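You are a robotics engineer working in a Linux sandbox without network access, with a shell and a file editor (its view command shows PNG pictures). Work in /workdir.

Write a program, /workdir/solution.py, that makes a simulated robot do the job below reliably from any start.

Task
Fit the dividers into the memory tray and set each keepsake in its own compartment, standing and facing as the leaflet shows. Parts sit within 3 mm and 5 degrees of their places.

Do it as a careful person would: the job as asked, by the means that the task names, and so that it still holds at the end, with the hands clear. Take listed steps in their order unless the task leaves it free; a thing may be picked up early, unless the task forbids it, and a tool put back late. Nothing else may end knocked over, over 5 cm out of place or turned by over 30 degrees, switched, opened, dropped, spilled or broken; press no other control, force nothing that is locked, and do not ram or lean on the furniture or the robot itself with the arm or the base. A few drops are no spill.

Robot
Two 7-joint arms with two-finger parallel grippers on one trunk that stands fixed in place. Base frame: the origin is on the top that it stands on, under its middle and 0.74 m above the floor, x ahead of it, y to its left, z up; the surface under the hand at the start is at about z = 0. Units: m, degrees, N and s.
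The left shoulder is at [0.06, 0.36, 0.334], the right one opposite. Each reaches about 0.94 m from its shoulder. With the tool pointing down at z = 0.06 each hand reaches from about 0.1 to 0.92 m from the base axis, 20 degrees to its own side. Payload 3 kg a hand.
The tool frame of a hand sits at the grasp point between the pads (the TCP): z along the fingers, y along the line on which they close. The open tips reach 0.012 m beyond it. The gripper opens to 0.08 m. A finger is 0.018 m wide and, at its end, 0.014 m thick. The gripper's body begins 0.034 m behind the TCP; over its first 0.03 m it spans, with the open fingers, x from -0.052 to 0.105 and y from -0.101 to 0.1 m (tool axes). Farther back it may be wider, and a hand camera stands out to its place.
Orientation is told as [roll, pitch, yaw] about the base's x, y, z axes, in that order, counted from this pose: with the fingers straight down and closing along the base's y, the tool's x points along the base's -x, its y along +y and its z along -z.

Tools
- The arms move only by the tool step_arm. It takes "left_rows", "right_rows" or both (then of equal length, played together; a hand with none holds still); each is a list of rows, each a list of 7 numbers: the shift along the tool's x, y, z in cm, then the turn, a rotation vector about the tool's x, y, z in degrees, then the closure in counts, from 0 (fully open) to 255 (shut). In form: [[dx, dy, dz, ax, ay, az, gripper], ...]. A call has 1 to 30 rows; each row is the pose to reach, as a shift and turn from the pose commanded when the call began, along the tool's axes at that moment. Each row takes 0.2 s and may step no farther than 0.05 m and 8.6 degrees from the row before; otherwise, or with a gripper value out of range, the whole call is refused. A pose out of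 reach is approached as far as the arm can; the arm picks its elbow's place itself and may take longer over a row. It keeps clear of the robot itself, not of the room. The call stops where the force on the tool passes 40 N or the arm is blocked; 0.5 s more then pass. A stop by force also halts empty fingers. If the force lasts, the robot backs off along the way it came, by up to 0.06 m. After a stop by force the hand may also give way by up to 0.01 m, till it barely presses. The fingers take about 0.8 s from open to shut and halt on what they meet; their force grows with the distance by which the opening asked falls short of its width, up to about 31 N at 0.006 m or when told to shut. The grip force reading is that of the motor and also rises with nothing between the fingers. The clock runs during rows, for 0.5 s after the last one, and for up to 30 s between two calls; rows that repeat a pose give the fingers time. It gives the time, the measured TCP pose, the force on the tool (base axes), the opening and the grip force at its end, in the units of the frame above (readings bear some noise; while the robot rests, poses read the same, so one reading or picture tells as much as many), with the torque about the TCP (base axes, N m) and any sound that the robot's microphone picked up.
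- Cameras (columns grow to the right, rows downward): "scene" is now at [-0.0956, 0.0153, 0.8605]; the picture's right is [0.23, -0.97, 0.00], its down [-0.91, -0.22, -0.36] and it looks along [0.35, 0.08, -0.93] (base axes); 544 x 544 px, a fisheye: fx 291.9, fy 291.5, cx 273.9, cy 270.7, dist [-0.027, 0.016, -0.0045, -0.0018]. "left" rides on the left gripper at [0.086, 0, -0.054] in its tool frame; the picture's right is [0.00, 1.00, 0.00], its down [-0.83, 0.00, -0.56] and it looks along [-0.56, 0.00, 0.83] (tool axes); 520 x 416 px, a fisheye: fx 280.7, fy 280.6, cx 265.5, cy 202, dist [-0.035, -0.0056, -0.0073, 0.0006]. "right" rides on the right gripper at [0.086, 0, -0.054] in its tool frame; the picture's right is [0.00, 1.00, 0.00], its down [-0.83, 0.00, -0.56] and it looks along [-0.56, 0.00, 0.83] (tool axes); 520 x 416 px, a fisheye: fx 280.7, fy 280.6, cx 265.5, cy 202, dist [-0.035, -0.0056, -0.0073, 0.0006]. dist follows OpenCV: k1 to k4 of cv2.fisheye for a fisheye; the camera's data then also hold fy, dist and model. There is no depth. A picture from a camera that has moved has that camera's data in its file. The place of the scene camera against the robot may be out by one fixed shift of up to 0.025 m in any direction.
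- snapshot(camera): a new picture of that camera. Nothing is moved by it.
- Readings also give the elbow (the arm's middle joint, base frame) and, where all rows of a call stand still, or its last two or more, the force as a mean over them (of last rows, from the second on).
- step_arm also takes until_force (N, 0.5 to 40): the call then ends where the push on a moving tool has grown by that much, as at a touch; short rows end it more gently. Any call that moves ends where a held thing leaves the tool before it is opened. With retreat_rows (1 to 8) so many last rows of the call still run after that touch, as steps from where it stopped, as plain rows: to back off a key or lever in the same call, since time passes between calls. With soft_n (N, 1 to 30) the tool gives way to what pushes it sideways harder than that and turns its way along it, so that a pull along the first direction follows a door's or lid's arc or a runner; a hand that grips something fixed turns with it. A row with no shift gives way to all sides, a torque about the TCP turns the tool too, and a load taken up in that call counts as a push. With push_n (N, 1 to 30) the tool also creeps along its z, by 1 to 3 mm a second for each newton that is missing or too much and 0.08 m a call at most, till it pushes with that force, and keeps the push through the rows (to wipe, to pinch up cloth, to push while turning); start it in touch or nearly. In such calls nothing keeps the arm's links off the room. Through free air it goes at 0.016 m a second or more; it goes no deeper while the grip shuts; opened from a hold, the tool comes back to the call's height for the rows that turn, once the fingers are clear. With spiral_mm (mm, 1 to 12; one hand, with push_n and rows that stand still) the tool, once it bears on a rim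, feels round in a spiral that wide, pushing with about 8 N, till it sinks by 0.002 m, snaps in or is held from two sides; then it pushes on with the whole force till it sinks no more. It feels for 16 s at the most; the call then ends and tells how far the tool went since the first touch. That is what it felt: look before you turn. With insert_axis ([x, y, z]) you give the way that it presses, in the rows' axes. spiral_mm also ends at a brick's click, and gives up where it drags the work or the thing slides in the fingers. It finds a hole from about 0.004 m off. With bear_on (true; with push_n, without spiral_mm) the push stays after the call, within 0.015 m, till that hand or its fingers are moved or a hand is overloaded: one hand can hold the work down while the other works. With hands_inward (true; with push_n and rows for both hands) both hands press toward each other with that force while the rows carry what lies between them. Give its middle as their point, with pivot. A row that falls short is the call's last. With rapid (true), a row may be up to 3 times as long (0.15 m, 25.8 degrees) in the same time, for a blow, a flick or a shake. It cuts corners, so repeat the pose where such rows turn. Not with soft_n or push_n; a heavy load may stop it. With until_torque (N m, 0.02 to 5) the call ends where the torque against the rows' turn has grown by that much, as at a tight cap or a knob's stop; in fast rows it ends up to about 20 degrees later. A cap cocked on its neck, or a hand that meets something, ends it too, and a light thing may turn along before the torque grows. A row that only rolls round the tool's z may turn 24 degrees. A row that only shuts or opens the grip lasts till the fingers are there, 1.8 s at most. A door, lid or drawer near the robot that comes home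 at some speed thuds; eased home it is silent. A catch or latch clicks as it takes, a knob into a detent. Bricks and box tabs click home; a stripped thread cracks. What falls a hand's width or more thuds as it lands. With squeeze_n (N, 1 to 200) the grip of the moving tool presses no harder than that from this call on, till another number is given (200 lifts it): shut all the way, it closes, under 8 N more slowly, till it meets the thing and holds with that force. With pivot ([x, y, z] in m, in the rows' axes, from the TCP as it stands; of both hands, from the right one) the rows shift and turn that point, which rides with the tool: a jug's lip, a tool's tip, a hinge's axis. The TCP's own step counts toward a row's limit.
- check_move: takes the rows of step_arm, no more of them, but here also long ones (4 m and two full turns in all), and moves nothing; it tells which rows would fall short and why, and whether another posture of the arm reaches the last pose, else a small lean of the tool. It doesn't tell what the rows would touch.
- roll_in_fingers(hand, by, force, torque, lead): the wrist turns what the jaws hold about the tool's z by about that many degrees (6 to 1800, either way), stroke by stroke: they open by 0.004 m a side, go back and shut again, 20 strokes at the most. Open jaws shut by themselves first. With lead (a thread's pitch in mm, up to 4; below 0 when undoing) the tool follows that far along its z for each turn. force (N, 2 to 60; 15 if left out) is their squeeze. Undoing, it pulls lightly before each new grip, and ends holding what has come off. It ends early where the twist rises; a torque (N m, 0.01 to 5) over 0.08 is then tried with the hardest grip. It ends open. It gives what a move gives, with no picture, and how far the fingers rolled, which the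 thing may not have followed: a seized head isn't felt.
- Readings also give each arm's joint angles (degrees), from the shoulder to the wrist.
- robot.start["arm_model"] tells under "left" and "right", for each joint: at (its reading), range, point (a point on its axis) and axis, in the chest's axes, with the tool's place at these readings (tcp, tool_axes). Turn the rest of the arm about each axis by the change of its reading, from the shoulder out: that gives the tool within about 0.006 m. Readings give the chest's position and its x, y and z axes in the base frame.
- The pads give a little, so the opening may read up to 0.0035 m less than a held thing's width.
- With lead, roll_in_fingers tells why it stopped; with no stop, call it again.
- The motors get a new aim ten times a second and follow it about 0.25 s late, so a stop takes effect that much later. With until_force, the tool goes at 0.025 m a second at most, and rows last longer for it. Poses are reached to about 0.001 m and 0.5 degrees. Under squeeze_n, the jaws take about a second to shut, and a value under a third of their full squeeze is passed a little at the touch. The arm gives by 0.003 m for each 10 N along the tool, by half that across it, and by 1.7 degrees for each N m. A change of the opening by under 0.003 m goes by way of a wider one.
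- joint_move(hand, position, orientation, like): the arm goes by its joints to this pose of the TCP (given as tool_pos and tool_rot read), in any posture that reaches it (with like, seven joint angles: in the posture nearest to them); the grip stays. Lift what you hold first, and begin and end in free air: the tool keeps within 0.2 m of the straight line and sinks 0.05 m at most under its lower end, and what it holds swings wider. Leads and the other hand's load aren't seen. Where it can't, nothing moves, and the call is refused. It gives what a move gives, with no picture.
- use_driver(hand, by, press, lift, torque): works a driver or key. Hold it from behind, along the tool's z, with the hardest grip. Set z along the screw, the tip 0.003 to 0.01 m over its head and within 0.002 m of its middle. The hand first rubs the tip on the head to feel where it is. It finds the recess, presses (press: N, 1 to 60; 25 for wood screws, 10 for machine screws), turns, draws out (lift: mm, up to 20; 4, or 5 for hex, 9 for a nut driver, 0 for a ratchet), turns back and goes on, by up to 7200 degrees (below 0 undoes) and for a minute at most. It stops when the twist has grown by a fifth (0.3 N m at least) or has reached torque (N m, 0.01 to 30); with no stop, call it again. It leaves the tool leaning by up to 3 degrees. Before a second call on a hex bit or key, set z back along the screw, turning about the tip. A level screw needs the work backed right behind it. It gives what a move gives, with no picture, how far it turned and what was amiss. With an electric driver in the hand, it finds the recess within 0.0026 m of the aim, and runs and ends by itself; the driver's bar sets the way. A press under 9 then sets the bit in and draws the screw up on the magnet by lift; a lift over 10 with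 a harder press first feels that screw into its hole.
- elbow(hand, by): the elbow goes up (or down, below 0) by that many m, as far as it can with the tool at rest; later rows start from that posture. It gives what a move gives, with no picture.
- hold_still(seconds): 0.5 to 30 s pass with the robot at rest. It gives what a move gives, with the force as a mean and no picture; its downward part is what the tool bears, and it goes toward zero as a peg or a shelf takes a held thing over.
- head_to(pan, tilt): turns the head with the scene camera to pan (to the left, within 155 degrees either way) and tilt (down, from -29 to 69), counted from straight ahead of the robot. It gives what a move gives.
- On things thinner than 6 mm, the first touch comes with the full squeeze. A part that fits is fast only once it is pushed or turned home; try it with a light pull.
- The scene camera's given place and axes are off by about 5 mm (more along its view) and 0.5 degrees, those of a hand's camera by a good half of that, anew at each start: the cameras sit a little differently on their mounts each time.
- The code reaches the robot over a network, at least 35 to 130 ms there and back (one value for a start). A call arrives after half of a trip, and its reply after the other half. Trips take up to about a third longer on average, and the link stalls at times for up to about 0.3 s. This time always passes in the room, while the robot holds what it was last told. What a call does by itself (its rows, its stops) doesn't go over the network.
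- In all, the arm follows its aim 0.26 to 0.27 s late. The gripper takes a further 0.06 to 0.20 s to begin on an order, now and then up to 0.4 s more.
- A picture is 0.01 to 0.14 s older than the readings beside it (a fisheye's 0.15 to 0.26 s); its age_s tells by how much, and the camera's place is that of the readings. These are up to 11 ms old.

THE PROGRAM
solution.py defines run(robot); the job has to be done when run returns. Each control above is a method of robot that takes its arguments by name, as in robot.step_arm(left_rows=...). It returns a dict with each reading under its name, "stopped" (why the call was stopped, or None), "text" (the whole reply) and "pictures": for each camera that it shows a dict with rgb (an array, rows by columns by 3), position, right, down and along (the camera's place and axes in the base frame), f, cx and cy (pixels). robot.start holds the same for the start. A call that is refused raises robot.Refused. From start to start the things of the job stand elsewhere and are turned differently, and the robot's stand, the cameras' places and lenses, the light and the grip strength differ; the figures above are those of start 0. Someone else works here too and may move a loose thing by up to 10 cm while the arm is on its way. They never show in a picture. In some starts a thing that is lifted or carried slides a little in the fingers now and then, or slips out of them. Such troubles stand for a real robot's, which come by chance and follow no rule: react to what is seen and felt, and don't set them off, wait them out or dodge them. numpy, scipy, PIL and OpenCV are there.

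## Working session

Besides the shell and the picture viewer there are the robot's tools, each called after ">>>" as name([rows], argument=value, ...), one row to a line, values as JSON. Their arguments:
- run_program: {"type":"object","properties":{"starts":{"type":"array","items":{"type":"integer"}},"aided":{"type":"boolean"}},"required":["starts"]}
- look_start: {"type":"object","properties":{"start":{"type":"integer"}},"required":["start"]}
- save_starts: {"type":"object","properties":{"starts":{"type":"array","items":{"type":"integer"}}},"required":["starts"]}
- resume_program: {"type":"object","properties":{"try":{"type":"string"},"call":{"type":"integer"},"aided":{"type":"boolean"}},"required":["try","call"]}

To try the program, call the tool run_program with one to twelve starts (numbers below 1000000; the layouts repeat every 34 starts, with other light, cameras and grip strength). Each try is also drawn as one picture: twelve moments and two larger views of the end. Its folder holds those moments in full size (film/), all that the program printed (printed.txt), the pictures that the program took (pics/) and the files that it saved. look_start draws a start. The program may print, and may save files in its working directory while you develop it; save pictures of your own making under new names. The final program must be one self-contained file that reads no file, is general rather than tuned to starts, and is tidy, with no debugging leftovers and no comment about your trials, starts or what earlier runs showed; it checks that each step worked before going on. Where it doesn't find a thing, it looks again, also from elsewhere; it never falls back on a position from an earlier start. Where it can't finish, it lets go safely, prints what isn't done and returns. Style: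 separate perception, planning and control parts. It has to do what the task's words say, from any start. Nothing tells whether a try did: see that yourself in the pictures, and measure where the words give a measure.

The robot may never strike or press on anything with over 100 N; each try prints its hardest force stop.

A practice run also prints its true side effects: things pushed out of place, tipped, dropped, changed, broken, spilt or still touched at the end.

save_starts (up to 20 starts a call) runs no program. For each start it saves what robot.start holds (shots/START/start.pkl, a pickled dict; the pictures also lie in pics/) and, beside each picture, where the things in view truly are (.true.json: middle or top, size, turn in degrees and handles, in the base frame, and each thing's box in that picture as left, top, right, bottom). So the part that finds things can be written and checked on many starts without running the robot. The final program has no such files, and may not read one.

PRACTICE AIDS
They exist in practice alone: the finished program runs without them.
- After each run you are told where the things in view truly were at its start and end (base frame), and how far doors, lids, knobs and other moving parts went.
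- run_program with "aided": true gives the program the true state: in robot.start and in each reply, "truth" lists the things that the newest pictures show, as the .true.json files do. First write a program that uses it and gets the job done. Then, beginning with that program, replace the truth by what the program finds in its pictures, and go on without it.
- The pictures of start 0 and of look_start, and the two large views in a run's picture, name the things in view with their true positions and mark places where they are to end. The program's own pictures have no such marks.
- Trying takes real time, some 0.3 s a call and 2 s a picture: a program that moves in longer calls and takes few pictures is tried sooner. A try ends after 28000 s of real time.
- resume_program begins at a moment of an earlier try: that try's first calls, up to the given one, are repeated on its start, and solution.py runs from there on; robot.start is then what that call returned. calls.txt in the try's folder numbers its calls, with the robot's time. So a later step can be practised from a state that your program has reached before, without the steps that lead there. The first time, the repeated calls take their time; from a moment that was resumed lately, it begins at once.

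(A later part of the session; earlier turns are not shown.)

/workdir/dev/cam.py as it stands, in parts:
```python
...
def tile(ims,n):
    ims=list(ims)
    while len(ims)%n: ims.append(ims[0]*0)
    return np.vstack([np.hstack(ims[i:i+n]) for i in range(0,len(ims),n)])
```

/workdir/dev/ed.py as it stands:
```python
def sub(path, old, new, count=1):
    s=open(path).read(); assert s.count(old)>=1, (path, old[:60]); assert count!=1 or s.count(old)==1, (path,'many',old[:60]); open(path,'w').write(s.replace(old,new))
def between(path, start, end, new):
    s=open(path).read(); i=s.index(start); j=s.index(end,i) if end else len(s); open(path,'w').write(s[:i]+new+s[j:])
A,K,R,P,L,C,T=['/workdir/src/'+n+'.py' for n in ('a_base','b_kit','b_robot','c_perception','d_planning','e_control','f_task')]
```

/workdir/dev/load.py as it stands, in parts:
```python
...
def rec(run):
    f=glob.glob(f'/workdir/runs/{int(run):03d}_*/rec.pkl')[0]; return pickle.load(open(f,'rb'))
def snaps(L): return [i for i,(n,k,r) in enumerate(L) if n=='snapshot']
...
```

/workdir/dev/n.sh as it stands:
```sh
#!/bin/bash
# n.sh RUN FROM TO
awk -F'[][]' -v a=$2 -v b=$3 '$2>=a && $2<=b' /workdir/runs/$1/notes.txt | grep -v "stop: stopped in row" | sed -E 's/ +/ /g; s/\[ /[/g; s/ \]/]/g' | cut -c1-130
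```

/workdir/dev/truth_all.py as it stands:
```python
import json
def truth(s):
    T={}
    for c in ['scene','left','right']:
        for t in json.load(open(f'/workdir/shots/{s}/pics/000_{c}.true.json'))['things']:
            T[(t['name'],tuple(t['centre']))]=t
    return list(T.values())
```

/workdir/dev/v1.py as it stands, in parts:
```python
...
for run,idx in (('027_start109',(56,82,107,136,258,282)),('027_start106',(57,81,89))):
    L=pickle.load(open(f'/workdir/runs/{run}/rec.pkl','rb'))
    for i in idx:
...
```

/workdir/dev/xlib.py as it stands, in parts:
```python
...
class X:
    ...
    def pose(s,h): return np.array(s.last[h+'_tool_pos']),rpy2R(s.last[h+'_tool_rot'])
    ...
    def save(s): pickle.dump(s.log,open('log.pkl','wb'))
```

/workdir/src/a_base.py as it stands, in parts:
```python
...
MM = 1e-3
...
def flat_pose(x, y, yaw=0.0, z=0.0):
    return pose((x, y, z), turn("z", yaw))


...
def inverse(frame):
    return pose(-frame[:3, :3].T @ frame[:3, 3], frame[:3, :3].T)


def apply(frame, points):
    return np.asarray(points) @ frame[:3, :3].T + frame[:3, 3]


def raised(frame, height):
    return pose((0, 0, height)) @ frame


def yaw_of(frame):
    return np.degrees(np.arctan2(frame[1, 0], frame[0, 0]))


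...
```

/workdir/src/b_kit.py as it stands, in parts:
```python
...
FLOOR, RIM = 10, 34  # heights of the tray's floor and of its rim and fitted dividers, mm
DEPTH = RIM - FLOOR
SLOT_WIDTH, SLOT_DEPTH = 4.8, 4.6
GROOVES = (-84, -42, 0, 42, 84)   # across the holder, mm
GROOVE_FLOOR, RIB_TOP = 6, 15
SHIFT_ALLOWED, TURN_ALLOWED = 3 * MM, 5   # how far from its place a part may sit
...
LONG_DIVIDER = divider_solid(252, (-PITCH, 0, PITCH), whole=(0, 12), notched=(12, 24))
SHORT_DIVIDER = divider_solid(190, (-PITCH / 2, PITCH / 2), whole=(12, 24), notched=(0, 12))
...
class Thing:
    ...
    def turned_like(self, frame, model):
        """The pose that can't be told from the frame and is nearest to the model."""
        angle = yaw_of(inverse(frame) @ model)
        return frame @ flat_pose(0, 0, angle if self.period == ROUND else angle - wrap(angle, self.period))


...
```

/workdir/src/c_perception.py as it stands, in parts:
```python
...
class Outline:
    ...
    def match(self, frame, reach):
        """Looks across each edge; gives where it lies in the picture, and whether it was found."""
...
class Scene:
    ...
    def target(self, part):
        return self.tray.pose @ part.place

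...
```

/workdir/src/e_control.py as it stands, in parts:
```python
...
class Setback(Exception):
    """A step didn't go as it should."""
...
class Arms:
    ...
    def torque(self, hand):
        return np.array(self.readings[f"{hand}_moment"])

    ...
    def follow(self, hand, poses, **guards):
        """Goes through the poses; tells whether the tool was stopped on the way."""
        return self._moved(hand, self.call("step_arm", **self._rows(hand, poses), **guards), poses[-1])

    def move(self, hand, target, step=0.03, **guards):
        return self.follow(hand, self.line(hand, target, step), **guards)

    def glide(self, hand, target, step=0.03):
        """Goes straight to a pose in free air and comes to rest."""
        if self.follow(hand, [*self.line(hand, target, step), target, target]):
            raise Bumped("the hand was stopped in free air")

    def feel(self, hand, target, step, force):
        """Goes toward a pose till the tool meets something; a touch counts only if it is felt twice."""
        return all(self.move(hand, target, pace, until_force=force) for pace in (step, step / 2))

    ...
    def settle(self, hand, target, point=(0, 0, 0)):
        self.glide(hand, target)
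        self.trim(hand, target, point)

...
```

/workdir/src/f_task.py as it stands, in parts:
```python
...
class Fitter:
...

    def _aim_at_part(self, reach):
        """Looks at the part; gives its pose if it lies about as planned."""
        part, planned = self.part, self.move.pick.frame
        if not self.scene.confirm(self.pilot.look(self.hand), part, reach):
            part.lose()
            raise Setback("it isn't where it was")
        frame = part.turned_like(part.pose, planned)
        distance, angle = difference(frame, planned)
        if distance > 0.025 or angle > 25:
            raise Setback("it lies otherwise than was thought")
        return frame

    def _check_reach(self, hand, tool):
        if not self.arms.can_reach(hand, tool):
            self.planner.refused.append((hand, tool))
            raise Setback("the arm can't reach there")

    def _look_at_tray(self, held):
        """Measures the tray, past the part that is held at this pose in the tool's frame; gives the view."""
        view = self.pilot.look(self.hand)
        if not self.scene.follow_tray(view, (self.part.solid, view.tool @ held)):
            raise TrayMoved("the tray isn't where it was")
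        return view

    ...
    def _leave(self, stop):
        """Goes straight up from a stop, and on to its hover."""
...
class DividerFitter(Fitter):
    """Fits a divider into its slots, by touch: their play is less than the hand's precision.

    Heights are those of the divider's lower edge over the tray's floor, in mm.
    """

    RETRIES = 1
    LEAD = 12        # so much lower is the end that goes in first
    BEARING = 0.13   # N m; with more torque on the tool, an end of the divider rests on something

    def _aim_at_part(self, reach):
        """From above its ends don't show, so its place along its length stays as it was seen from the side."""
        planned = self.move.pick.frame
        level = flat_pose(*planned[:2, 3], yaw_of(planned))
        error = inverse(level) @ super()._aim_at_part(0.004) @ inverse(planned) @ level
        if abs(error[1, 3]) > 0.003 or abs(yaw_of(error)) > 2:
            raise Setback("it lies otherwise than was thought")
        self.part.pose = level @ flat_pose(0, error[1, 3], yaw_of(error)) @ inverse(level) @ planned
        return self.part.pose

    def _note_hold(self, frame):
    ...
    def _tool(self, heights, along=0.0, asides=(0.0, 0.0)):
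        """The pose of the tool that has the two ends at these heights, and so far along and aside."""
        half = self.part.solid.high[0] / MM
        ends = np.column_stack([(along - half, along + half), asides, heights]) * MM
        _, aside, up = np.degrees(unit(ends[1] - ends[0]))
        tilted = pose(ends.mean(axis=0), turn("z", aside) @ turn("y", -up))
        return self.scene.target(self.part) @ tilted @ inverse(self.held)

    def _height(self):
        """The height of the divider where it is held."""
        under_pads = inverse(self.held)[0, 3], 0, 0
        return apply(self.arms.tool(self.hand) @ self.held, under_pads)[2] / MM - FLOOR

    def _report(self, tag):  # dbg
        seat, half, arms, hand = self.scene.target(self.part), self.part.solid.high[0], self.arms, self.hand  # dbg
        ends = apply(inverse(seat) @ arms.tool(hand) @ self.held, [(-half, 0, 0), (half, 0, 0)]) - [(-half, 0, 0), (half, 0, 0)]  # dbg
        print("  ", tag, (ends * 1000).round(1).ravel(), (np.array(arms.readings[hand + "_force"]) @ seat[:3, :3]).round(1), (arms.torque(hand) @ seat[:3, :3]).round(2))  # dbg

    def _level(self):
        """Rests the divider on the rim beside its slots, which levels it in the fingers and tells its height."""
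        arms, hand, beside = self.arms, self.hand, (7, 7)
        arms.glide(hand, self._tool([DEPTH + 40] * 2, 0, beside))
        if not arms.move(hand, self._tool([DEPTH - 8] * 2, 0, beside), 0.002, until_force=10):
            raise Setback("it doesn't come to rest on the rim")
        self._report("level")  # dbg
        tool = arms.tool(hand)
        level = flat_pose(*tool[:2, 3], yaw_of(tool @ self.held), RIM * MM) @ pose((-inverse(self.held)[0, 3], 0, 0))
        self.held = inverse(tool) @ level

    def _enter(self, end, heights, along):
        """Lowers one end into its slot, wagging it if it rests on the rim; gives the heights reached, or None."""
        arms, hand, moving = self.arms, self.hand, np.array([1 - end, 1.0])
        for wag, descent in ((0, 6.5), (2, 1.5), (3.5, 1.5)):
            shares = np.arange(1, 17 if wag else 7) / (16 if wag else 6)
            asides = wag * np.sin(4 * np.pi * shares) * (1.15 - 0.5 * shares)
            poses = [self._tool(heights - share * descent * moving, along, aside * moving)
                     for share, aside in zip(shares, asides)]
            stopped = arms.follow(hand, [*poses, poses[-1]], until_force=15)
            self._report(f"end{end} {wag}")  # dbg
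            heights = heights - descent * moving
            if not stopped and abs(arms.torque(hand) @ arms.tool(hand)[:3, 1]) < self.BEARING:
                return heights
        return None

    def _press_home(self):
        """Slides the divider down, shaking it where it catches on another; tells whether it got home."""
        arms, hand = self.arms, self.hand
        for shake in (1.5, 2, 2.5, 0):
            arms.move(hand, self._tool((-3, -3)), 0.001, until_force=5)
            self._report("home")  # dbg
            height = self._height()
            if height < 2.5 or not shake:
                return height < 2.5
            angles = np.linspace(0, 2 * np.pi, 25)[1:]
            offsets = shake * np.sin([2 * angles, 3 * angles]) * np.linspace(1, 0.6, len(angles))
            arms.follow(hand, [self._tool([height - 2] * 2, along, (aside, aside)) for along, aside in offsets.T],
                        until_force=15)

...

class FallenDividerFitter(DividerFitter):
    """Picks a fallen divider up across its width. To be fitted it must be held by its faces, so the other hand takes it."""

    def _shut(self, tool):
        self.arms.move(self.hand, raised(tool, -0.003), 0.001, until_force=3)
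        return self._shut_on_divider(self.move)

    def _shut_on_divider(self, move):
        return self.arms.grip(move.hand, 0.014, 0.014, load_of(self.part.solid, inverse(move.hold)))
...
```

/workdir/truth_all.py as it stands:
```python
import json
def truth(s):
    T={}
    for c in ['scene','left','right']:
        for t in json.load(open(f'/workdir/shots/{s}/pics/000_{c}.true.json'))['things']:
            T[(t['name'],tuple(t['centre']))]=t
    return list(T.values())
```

View /workdir/pics/m.png

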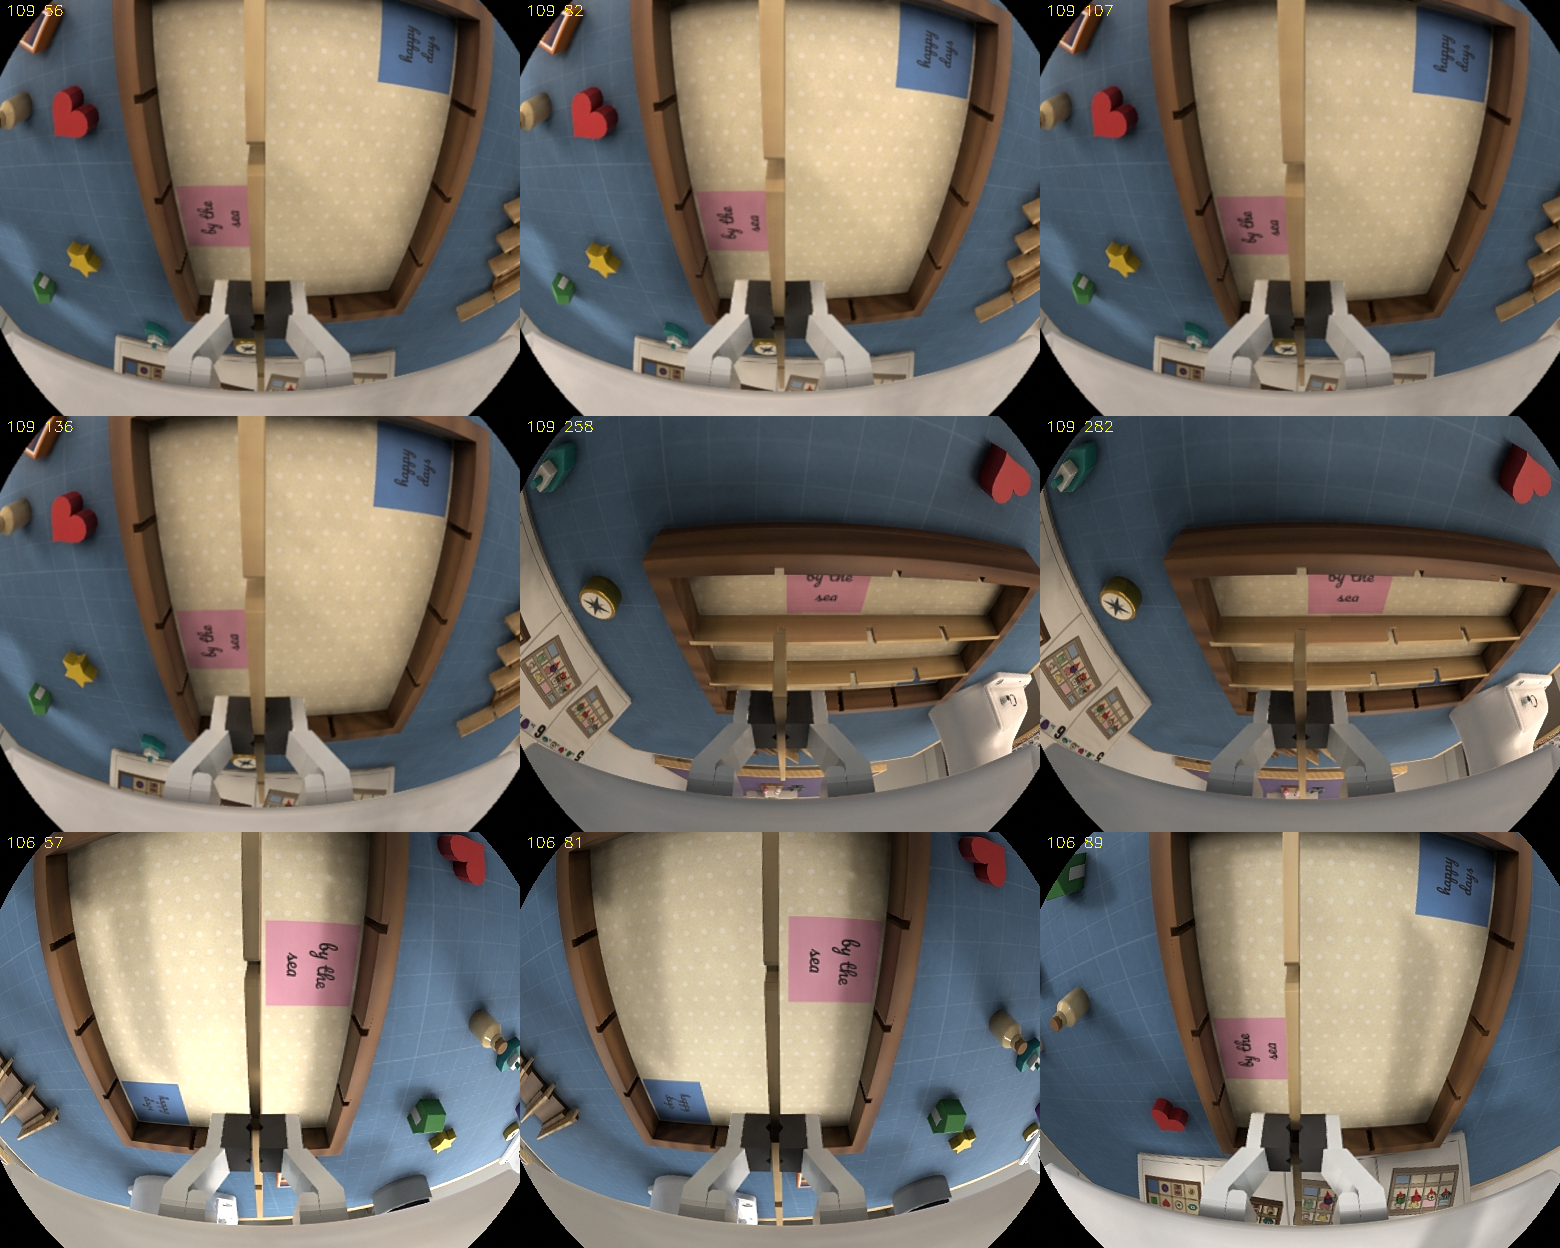

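```bash
cd /workdir && cat > dev/t_stat.py <<'EOF'
import glob,re,sys,collections
cnt=collections.Counter(); pat=collections.Counter()
for f in sorted(sum((glob.glob(f'/workdir/runs/{p}*/notes.txt') for p in sys.argv[1:]),[])):
    cur=None; out=[]
    for l in open(f):
        m=re.match(r'\[(\d+)\] (long|short) divider (left|right) [\d.]+ True 4 \[ *([-\d.]+) .*\] (\d+)',l)
        if m: cur=dict(head=f"{f.split('/')[-2]} {m[1]} {m[2]} {m[3][0]} x{m[4]} l{m[5]}",s=''); out.append(cur)
        m=re.match(r'\[(\d+)\] +(level|end0|end1|home|over) ?([\d.]*) \[(.*?)\] \[(.*?)\] \[(.*?)\]',l)
        if m and cur:
            e=[float(v) for v in m[4].split()]; F=[float(v) for v in m[5].split()]
            cur['s']+={'level':' | L%d'%round((e[2]+e[5])/2),'end0':' a','end1':' b','home':' h%d'%round((e[2]+e[5])/2),'over':''}[m[2]]
        if 'come to rest' in l and cur: cur['s']+=' | NOREST'
    for c in out:
        n=c['s'].count('|'); cnt[n]+=1
        if n>1: print(c['head'],c['s'][:150])
        elif n==1: pat[(c['s'].count('a'),c['s'].count('b'),c['s'].count('h'))]+=1
print(cnt); print(sorted(pat.items()))
EOF
python dev/t_stat.py 022 023 025_start34 025_start35 025_start38 025_start39 027
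```

```text
025_start34 45 long l x0. l0  | L24 a b b b h12 h12 h12 h12 | L24 a b h14 h0
025_start35 246 short r x-12. l21  | L24 a b b h13 h12 h7 h5 | L23 a b h1
025_start39 85 long l x0. l0  | NOREST | NOREST | NOREST
027_start106 40 long l x0. l0  | L34 a b h21 h10 h10 h9 | NOREST | NOREST
027_start108 83 long l x-98. l30  | L24 a a a | L24 a b b h23 h24 h23 h23 | L25 a b b b | L23 a b h0
027_start108 181 short l x-66. l30  | L24 a b b b | L24 a b h3 h-1
027_start108 243 short l x-64. l15  | L24 a b b b h21 h21 h20 h20 | L22 a a b h0
027_start109 40 long l x0. l0  | L24 a b b h12 h12 h12 h12 | L23 a b b h13 h13 h13 h12 | L24 a b b b h13 h12 h13 h12 | NOREST
027_start109 238 short r x-64. l15  | L23 a b h9 h6 h6 h5 | NOREST | NOREST
027_start109 428 short l x-66. l30  | L24 a b b b | L23 a b b b h21 h22 h21 h21 | L23 a b b b | L24 a b b b | L23 a b b b h21 h21 h21 h21 | L22 a b b b h21 h22 h21 h21
Counter({1: 75, 0: 6, 2: 4, 3: 3, 4: 2, 6: 1})
[((1, 1, 1), 47), ((1, 1, 2), 7), ((1, 2, 1), 6), ((1, 2, 2), 2), ((1, 3, 1), 3), ((1, 3, 2), 1), ((2, 1, 1), 2), ((2, 1, 2), 2), ((2, 2, 1), 2), ((2, 3, 1), 1), ((3, 1, 2), 1), ((3, 2, 1), 1)]
```

```bash
cd /workdir/dev && cp -r ../src src_v5 && cat > e1.py <<'EOF'
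from ed import *
between(T,'''    def _level(self):''','''    def _enter(self, end, heights, along):''','''    def _bears(self):
        return abs(self.arms.torque(self.hand) @ self.arms.tool(self.hand)[:3, 1]) > self.BEARING

    def _level(self):
        """Rests the divider on the rim beside its slots, which levels it in the fingers and tells its height."""
        arms, hand, pads = self.arms, self.hand, inverse(self.held)[0, 3]
        along = 10 * np.sign(pads) * (self.part.solid is SHORT_DIVIDER)   # its notches miss the long dividers
        arms.glide(hand, self._tool([DEPTH + 36] * 2, along, self.BESIDE))
        if not arms.move(hand, self._tool([DEPTH - 12] * 2, along, self.BESIDE), 0.002, until_force=10):
            raise Setback("it doesn't come to rest on the rim")
        self._report("level")  # dbg
        tool = arms.tool(hand)
        self.held = inverse(tool) @ flat_pose(*tool[:2, 3], yaw_of(tool @ self.held), RIM * MM) @ pose((-pads, 0, 0))
        arms.move(hand, raised(arms.aim[hand], 0.005))

    def _gauge(self):
        """Touches the tray's wall with one end, which tells where along its length the divider is held."""
        arms, hand, half = self.arms, self.hand, self.part.solid.high[0]
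        depth = 4 if self.part.solid is SHORT_DIVIDER else 12
        heights = DEPTH - depth + np.array([0, 2 * self.LEAD])
        arms.move(hand, self._tool(heights + 3 * depth, 13, self.BESIDE))
        if (arms.feel(hand, self._tool(heights, 13, self.BESIDE), 0.005, 5)
                or not arms.move(hand, self._tool(heights, -6, self.BESIDE), 0.0008, until_force=1.8)):
            self._report("nogauge")  # dbg
            raise Setback("it doesn't find the tray's wall")
        self._report("gauge")  # dbg
        tool = self._look_at_tray(self.held).tool
        end = apply(inverse(self.scene.target(self.part)) @ tool @ self.held, (-half, 0, depth * MM))
        print("   offset", round((END_IN_SLOT * MM - half - end[0]) * 1000, 1))  # dbg
        self.held = self.held @ pose((END_IN_SLOT * MM - half - end[0], 0, 0))
        arms.move(hand, self._tool(heights + depth + 8, END_IN_SLOT + 3, self.BESIDE), 0.005)

''')
sub(T,'''            if not stopped and abs(arms.torque(hand) @ arms.tool(hand)[:3, 1]) < self.BEARING:
''','''            if not stopped and not self._bears():
''')
between(T,'''    def _press_home(self):''','''class FallenDividerFitter''','''    def _shake(self, size):
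        angles, heights = np.linspace(0, 2 * np.pi, 25)[1:], [self._height() - 2] * 2
        offsets = size * np.sin([2 * angles, 3 * angles]) * np.linspace(1, 0.6, len(angles))
        self.arms.follow(self.hand, [self._tool(heights, along, (aside, aside)) for along, aside in offsets.T],
                         until_force=15)

    def _press_home(self):
        """Slides the divider down, shaking it where it catches on another; tells whether it got home."""
        halfway = [(DEPTH / 2 - 2.5, 1.5)] * (self.part.solid is SHORT_DIVIDER)
        for height, shake in halfway + [(-3, 1.5), (-3, 2), (-3, 2.5), (-3, 0)]:
            stopped = self.arms.move(self.hand, self._tool((height, height)), 0.001, until_force=5)
            self._report("home")  # dbg
            if not 2.5 < self._height() < DEPTH - 5:
                break
            if shake and (stopped or self._bears()):
                self._shake(shake)
        return self._height() <= 2.5

    def _insert(self):
        """One end goes in short of its slot's back and is pushed against it, which brings the other over its slot."""
        arms, hand = self.arms, self.hand
        heights = np.array([DEPTH + 3.0, DEPTH + 3 + self.LEAD])
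        arms.settle(hand, self._tool(heights, self.SHORT_OF), apply(self.held, (-self.part.solid.high[0], 0, 0)))
        self._report("over")  # dbg
        heights = self._enter(0, heights, self.SHORT_OF)
        if heights is None:
            return False
        heights = np.array([heights[0] - 1.5, DEPTH + 3])
        arms.glide(hand, self._tool(heights, -self.SHORT_OF))
        self._report("over")  # dbg
        return self._enter(1, heights, -self.SHORT_OF) is not None and self._press_home()

    def _seat(self):
        arms, hand, part = self.arms, self.hand, self.part
        for _ in range(3):
            tool = self._look_at_tray(self.held).tool
            self.held = inverse(tool) @ part.turned_like(tool @ self.held, self.scene.target(part))
            self._check_reach(hand, self._tool((0, 0)))
            # A long divider has to be centred to rest on the rim; a short one has to be level to reach the wall.
            for probe in (self._gauge, self._level) if part.solid is LONG_DIVIDER else (self._level, self._gauge):
                probe()
            if self._insert():
                return part.turned_like(self.scene.target(part), arms.tool(hand) @ inverse(self.move.hold))
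            self._leave(self.move.place)
        raise Setback("it doesn't find its slots")


''')
between(T,'''    RETRIES = 1
''','''    def _aim_at_part(self, reach):
        """From above''','''    RETRIES = 1
    LEAD = 12         # so much lower is the end that goes in first,
    SHORT_OF = 1.5    # and so far short of its place
    BESIDE = (7, 7)   # with the ends so far aside, they miss the slots
    BEARING = 0.13    # N m; with more torque on the tool, the divider rests on something

''')
sub(K,'''SLOT_WIDTH, SLOT_DEPTH = 4.8, 4.6
''','''SLOT_WIDTH, SLOT_DEPTH = 4.8, 4.6
END_IN_SLOT = 4     # so far a fitted divider reaches into either slot, mm
''')
EOF
python e1.py; cd ..; dev/n.sh 027_start107 354 412; echo; dev/n.sh 027_start109 817 864; echo; dev/n.sh 027_start109 571 650; echo;  dev/n.sh 027_start113 540 570; echo; dev/n.sh 027_start110 395 412 | grep -v travel
```

```text
[354] DROP beach hut 0.59
[356] beach hut: it slipped out of the fingers
[359] suspects [(396, 172, 3.1), (226, 42, 0.7)]
[369] locate beach hut [401.6 170.9 24.4] 89 tilt 91 c3.0 v0.92 e0.91 4
[369] beach hut right 8.3 False 30 [-0. -7. 21.] 24 56 11
[372] see beach hut [419. 170.8 24.7] 89.55 c4.1 v0.71 e0.99
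[375] see beach hut [418.5 171. 24.7] 89.11 c4.2 v0.69 e0.96
[379] gripped 0.0328 0.0298 [0.3 -0.3 -1.]
[398] suspects [(258, -130, 4.8), (291, -338, 2.4), (286, -183, 1.9), (301, 150, 0.8)]
[408] locate beach hut [256.4 -128.5 14.8] -180 tilt 91 c4.5 v1.00 e0.94 4
[408] beach hut right 8.2 False 31 [-0. 7. 22.] 29 56 6

[817] DROP star 0.8
[819] star: it slipped out of the fingers
[822] suspects [(336, 77, 3.3)]
[832] locate star [329.1 74. 8.9] 111 tilt 0 c3.8 v0.93 e0.91 4
[832] heart right 2.7 False 33 [3. 4. 19.] 0 0 0
[835] see heart [262.1 13.9 0.] 35.89 c2.8 v1.00 e0.88
[838] see heart [262. 14.1 0.] 36.11 c4.0 v1.00 e0.82
[842] gripped 0.0328 0.033 [0.9 0. -0.7]
[855] sand bottle left 2.0 False 25 [0. 0. 21.] 0 0 0
[861] see sand bottle [213.3 -18.3 0.] 31.59 c-3.1 v1.00 e0.25
[861] star: it isn't where it was
[862] star: no hand can get at it
[863] lighthouse right 4.4 True 22 [0. 0. 28.] 0 0 0

[571] short divider: it doesn't find its slots
[584] see short divider [299.5 -121.4 0.] 89.56 c3.7 v1.00 e0.98
[584] short divider right 3.8 True 4 [-8. 0. 23.] 0 0 0
[590] see short divider [299.6 -121.8 -0.] 90.04 c4.7 v1.00 e1.00
[593] see short divider [299.6 -121.9 -0.] 90.01 c4.6 v1.00 e1.00
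[596] gripped 0.0032 0.004 [-0.7 -0.1 -0.2]
[601] tray [318.2 196.6] 179.63 0.85
[605] level [0.5 8. 23.3 0.5 7.6 23.7] [-0.4 -0.2 0.1] [0. -0.03 0.]
[608] over [2.6 -0.1 26.9 2.3 -0.5 38.5] [0.2 0.5 0.4] [-0.02 -0. -0.02]
[609] end0 0 [2.1 -0.2 19.9 1.8 -0.6 31.5] [-0.4 0.2 0.5] [-0.02 0.02 0.02]
[610] over [-1.1 0.4 18.2 -1.3 -0.4 26.8] [3.1 -0.1 0.1] [-0.03 0.01 -0.01]
[611] end1 0 [-1.3 0.2 18.9 -1.3 -0.6 19.9] [0.3 1.7 1.1] [0.05 -0.07 0.12]
[613] home [-0.6 0.1 0.2 -0.6 -0.3 -0.2] [-0.1 0.5 0.] [-0. 0.07 0.05]
[614] TILT (0, 11)
[620] tray [317.7 196.6] 179.42 0.88
[620] error short divider [-0. 0.6 0.] [0. 0. 0.2] 0.97 0.93
[620] pail left 6.8 True 33 [4. 0. 27.] 30 30 0
[626] see pail [221.7 -183.4 0.] 20.22 c4.1 v1.00 e0.93
[629] see pail [222.2 -183.2 0.] 24.65 c4.3 v1.00 e0.74
[632] gripped 0.0313 0.033 [-0.2 -0.1 -0.3]
[633] ref [0. 0.2 0.] 0.1
[634] pail: it slipped out of the fingers
[638] suspects [(245, -189, 3.4)]
[648] locate pail [243.2 -190.3 14.1] -112 tilt 83 c3.7 v1.00 e0.75 4
[648] pail left 6.8 False 33 [5. -7. 28.] 42 35 6

[542] tray [323.6 190.3] -82.21 0.78
[542] error beach hut [-0.1 1.1 0.] [0. 0. 0.3] 0.98 0.98
[542] sunset photo right 6.6 False 44 [-6. 0. 19.] 42 42 0
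[548] see sunset photo [83.9 -0.1 0.] -172.66 c4.1 v1.00 e0.89
[551] see sunset photo [79.1 -4.8 0.] -172.66 c0.0 v0.00 e0.00
[551] sunset photo: it isn't where it was
[556] suspects [(89, 1, 4.4)]
[562] locate sunset photo [83.7 -0.6 9.6] -172 tilt 0 c3.8 v0.95 e0.84 3
[562] sunset photo right 6.6 False 44 [-6. 0. 19.] 42 42 0
[566] see sunset photo [83.7 0. 0.] -172.86 c4.1 v1.00 e0.90
[569] see sunset photo [78.9 -4.8 0.] -172.86 c0.0 v0.00 e0.00
[569] sunset photo: it isn't where it was

[397] tray [407.1 36.5] 177.1 0.9
[397] error lighthouse [0.1 0.2 0.] [0. 0. 0.] 0.83 0.83
[397] sunset photo left 10.3 True 44 [-2. 0. 19.] 15 15 0
[400] see sunset photo [5.6 -136.4 0.] 113.71 c3.7 v1.00 e0.97
[401] sunset photo: the arm can't reach there
[402] sunset photo left 11.0 True 34 [0. 4. 19.] 30 30 0
[402] sunset photo: there is no clear way for the left arm
[402] sunset photo left 13.3 True 34 [0. 4. 19.] 30 30 0
[402] sunset photo: there is no clear way for the left arm
[402] sunset photo right 13.4 True 34 [0. 2. 19.] 15 15 0
[404] sunset photo: there is no clear way for the right arm
[404] sunset photo left 13.7 True 44 [-2. 0. 19.] 15 15 0
[408] see sunset photo [5.3 -136.3 0.] 113.64 c3.4 v1.00 e0.88
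[409] sunset photo: the arm can't reach there
[410] sunset photo right 13.9 True 34 [0. 2. 19.] 15 15 0
[412] sunset photo: there is no clear way for the right arm
[412] sunset photo left 9.0 False 34 [0. 7. 19.] 50 50 0
[412] sunset photo: there is no clear way for the left arm
[412] sunset photo left 9.5 False 34 [0. 6. 19.] 42 42 0
[412] sunset photo: there is no clear way for the left arm
[412] sunset photo left 9.6 False 34 [0. 7. 19.] 50 50 0
[412] sunset photo: there is no clear way for the left arm
[412] sunset photo left 10.1 False 34 [0. 6. 19.] 42 42 0
[412] sunset photo: there is no clear way for the left arm
[412] heart left 5.8 True 33 [-3. 4. 19.] 0 0 0
```

```bash
cd /workdir/dev && export OMP_NUM_THREADS=1 OPENBLAS_NUM_THREADS=1 && cat > v.py <<'EOF'
"""python v.py RUN:a-b RUN:a-b ... : tiles the snapshots in these call ranges"""
from load import *
ims=[]
for arg in sys.argv[1:]:
    run,rs=arg.split(':'); L=pickle.load(open(f'/workdir/runs/{run}/rec.pkl','rb'))
    for r in rs.split(','):
        a,b=(list(map(int,r.split('-')))*2)[:2] if '-' in r else (int(r),)*2
        for i in snaps(L):
            if a<=i<=b:
                im=cv2.resize(np.clip(list(L[i][2]['pictures'].values())[0]['rgb']*1.2,0,255).astype(np.uint8),(520,416)).copy(); cv2.putText(im,run[-3:]+' '+str(i),(5,15),0,0.5,(255,255,0)); ims.append(im)
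    del L
save('m',tile(ims[:12],3)); print(len(ims))
EOF
python v.py 027_start107:370-385 027_start109:833-862,571-592 027_start113:545-552
```

```text
9
```

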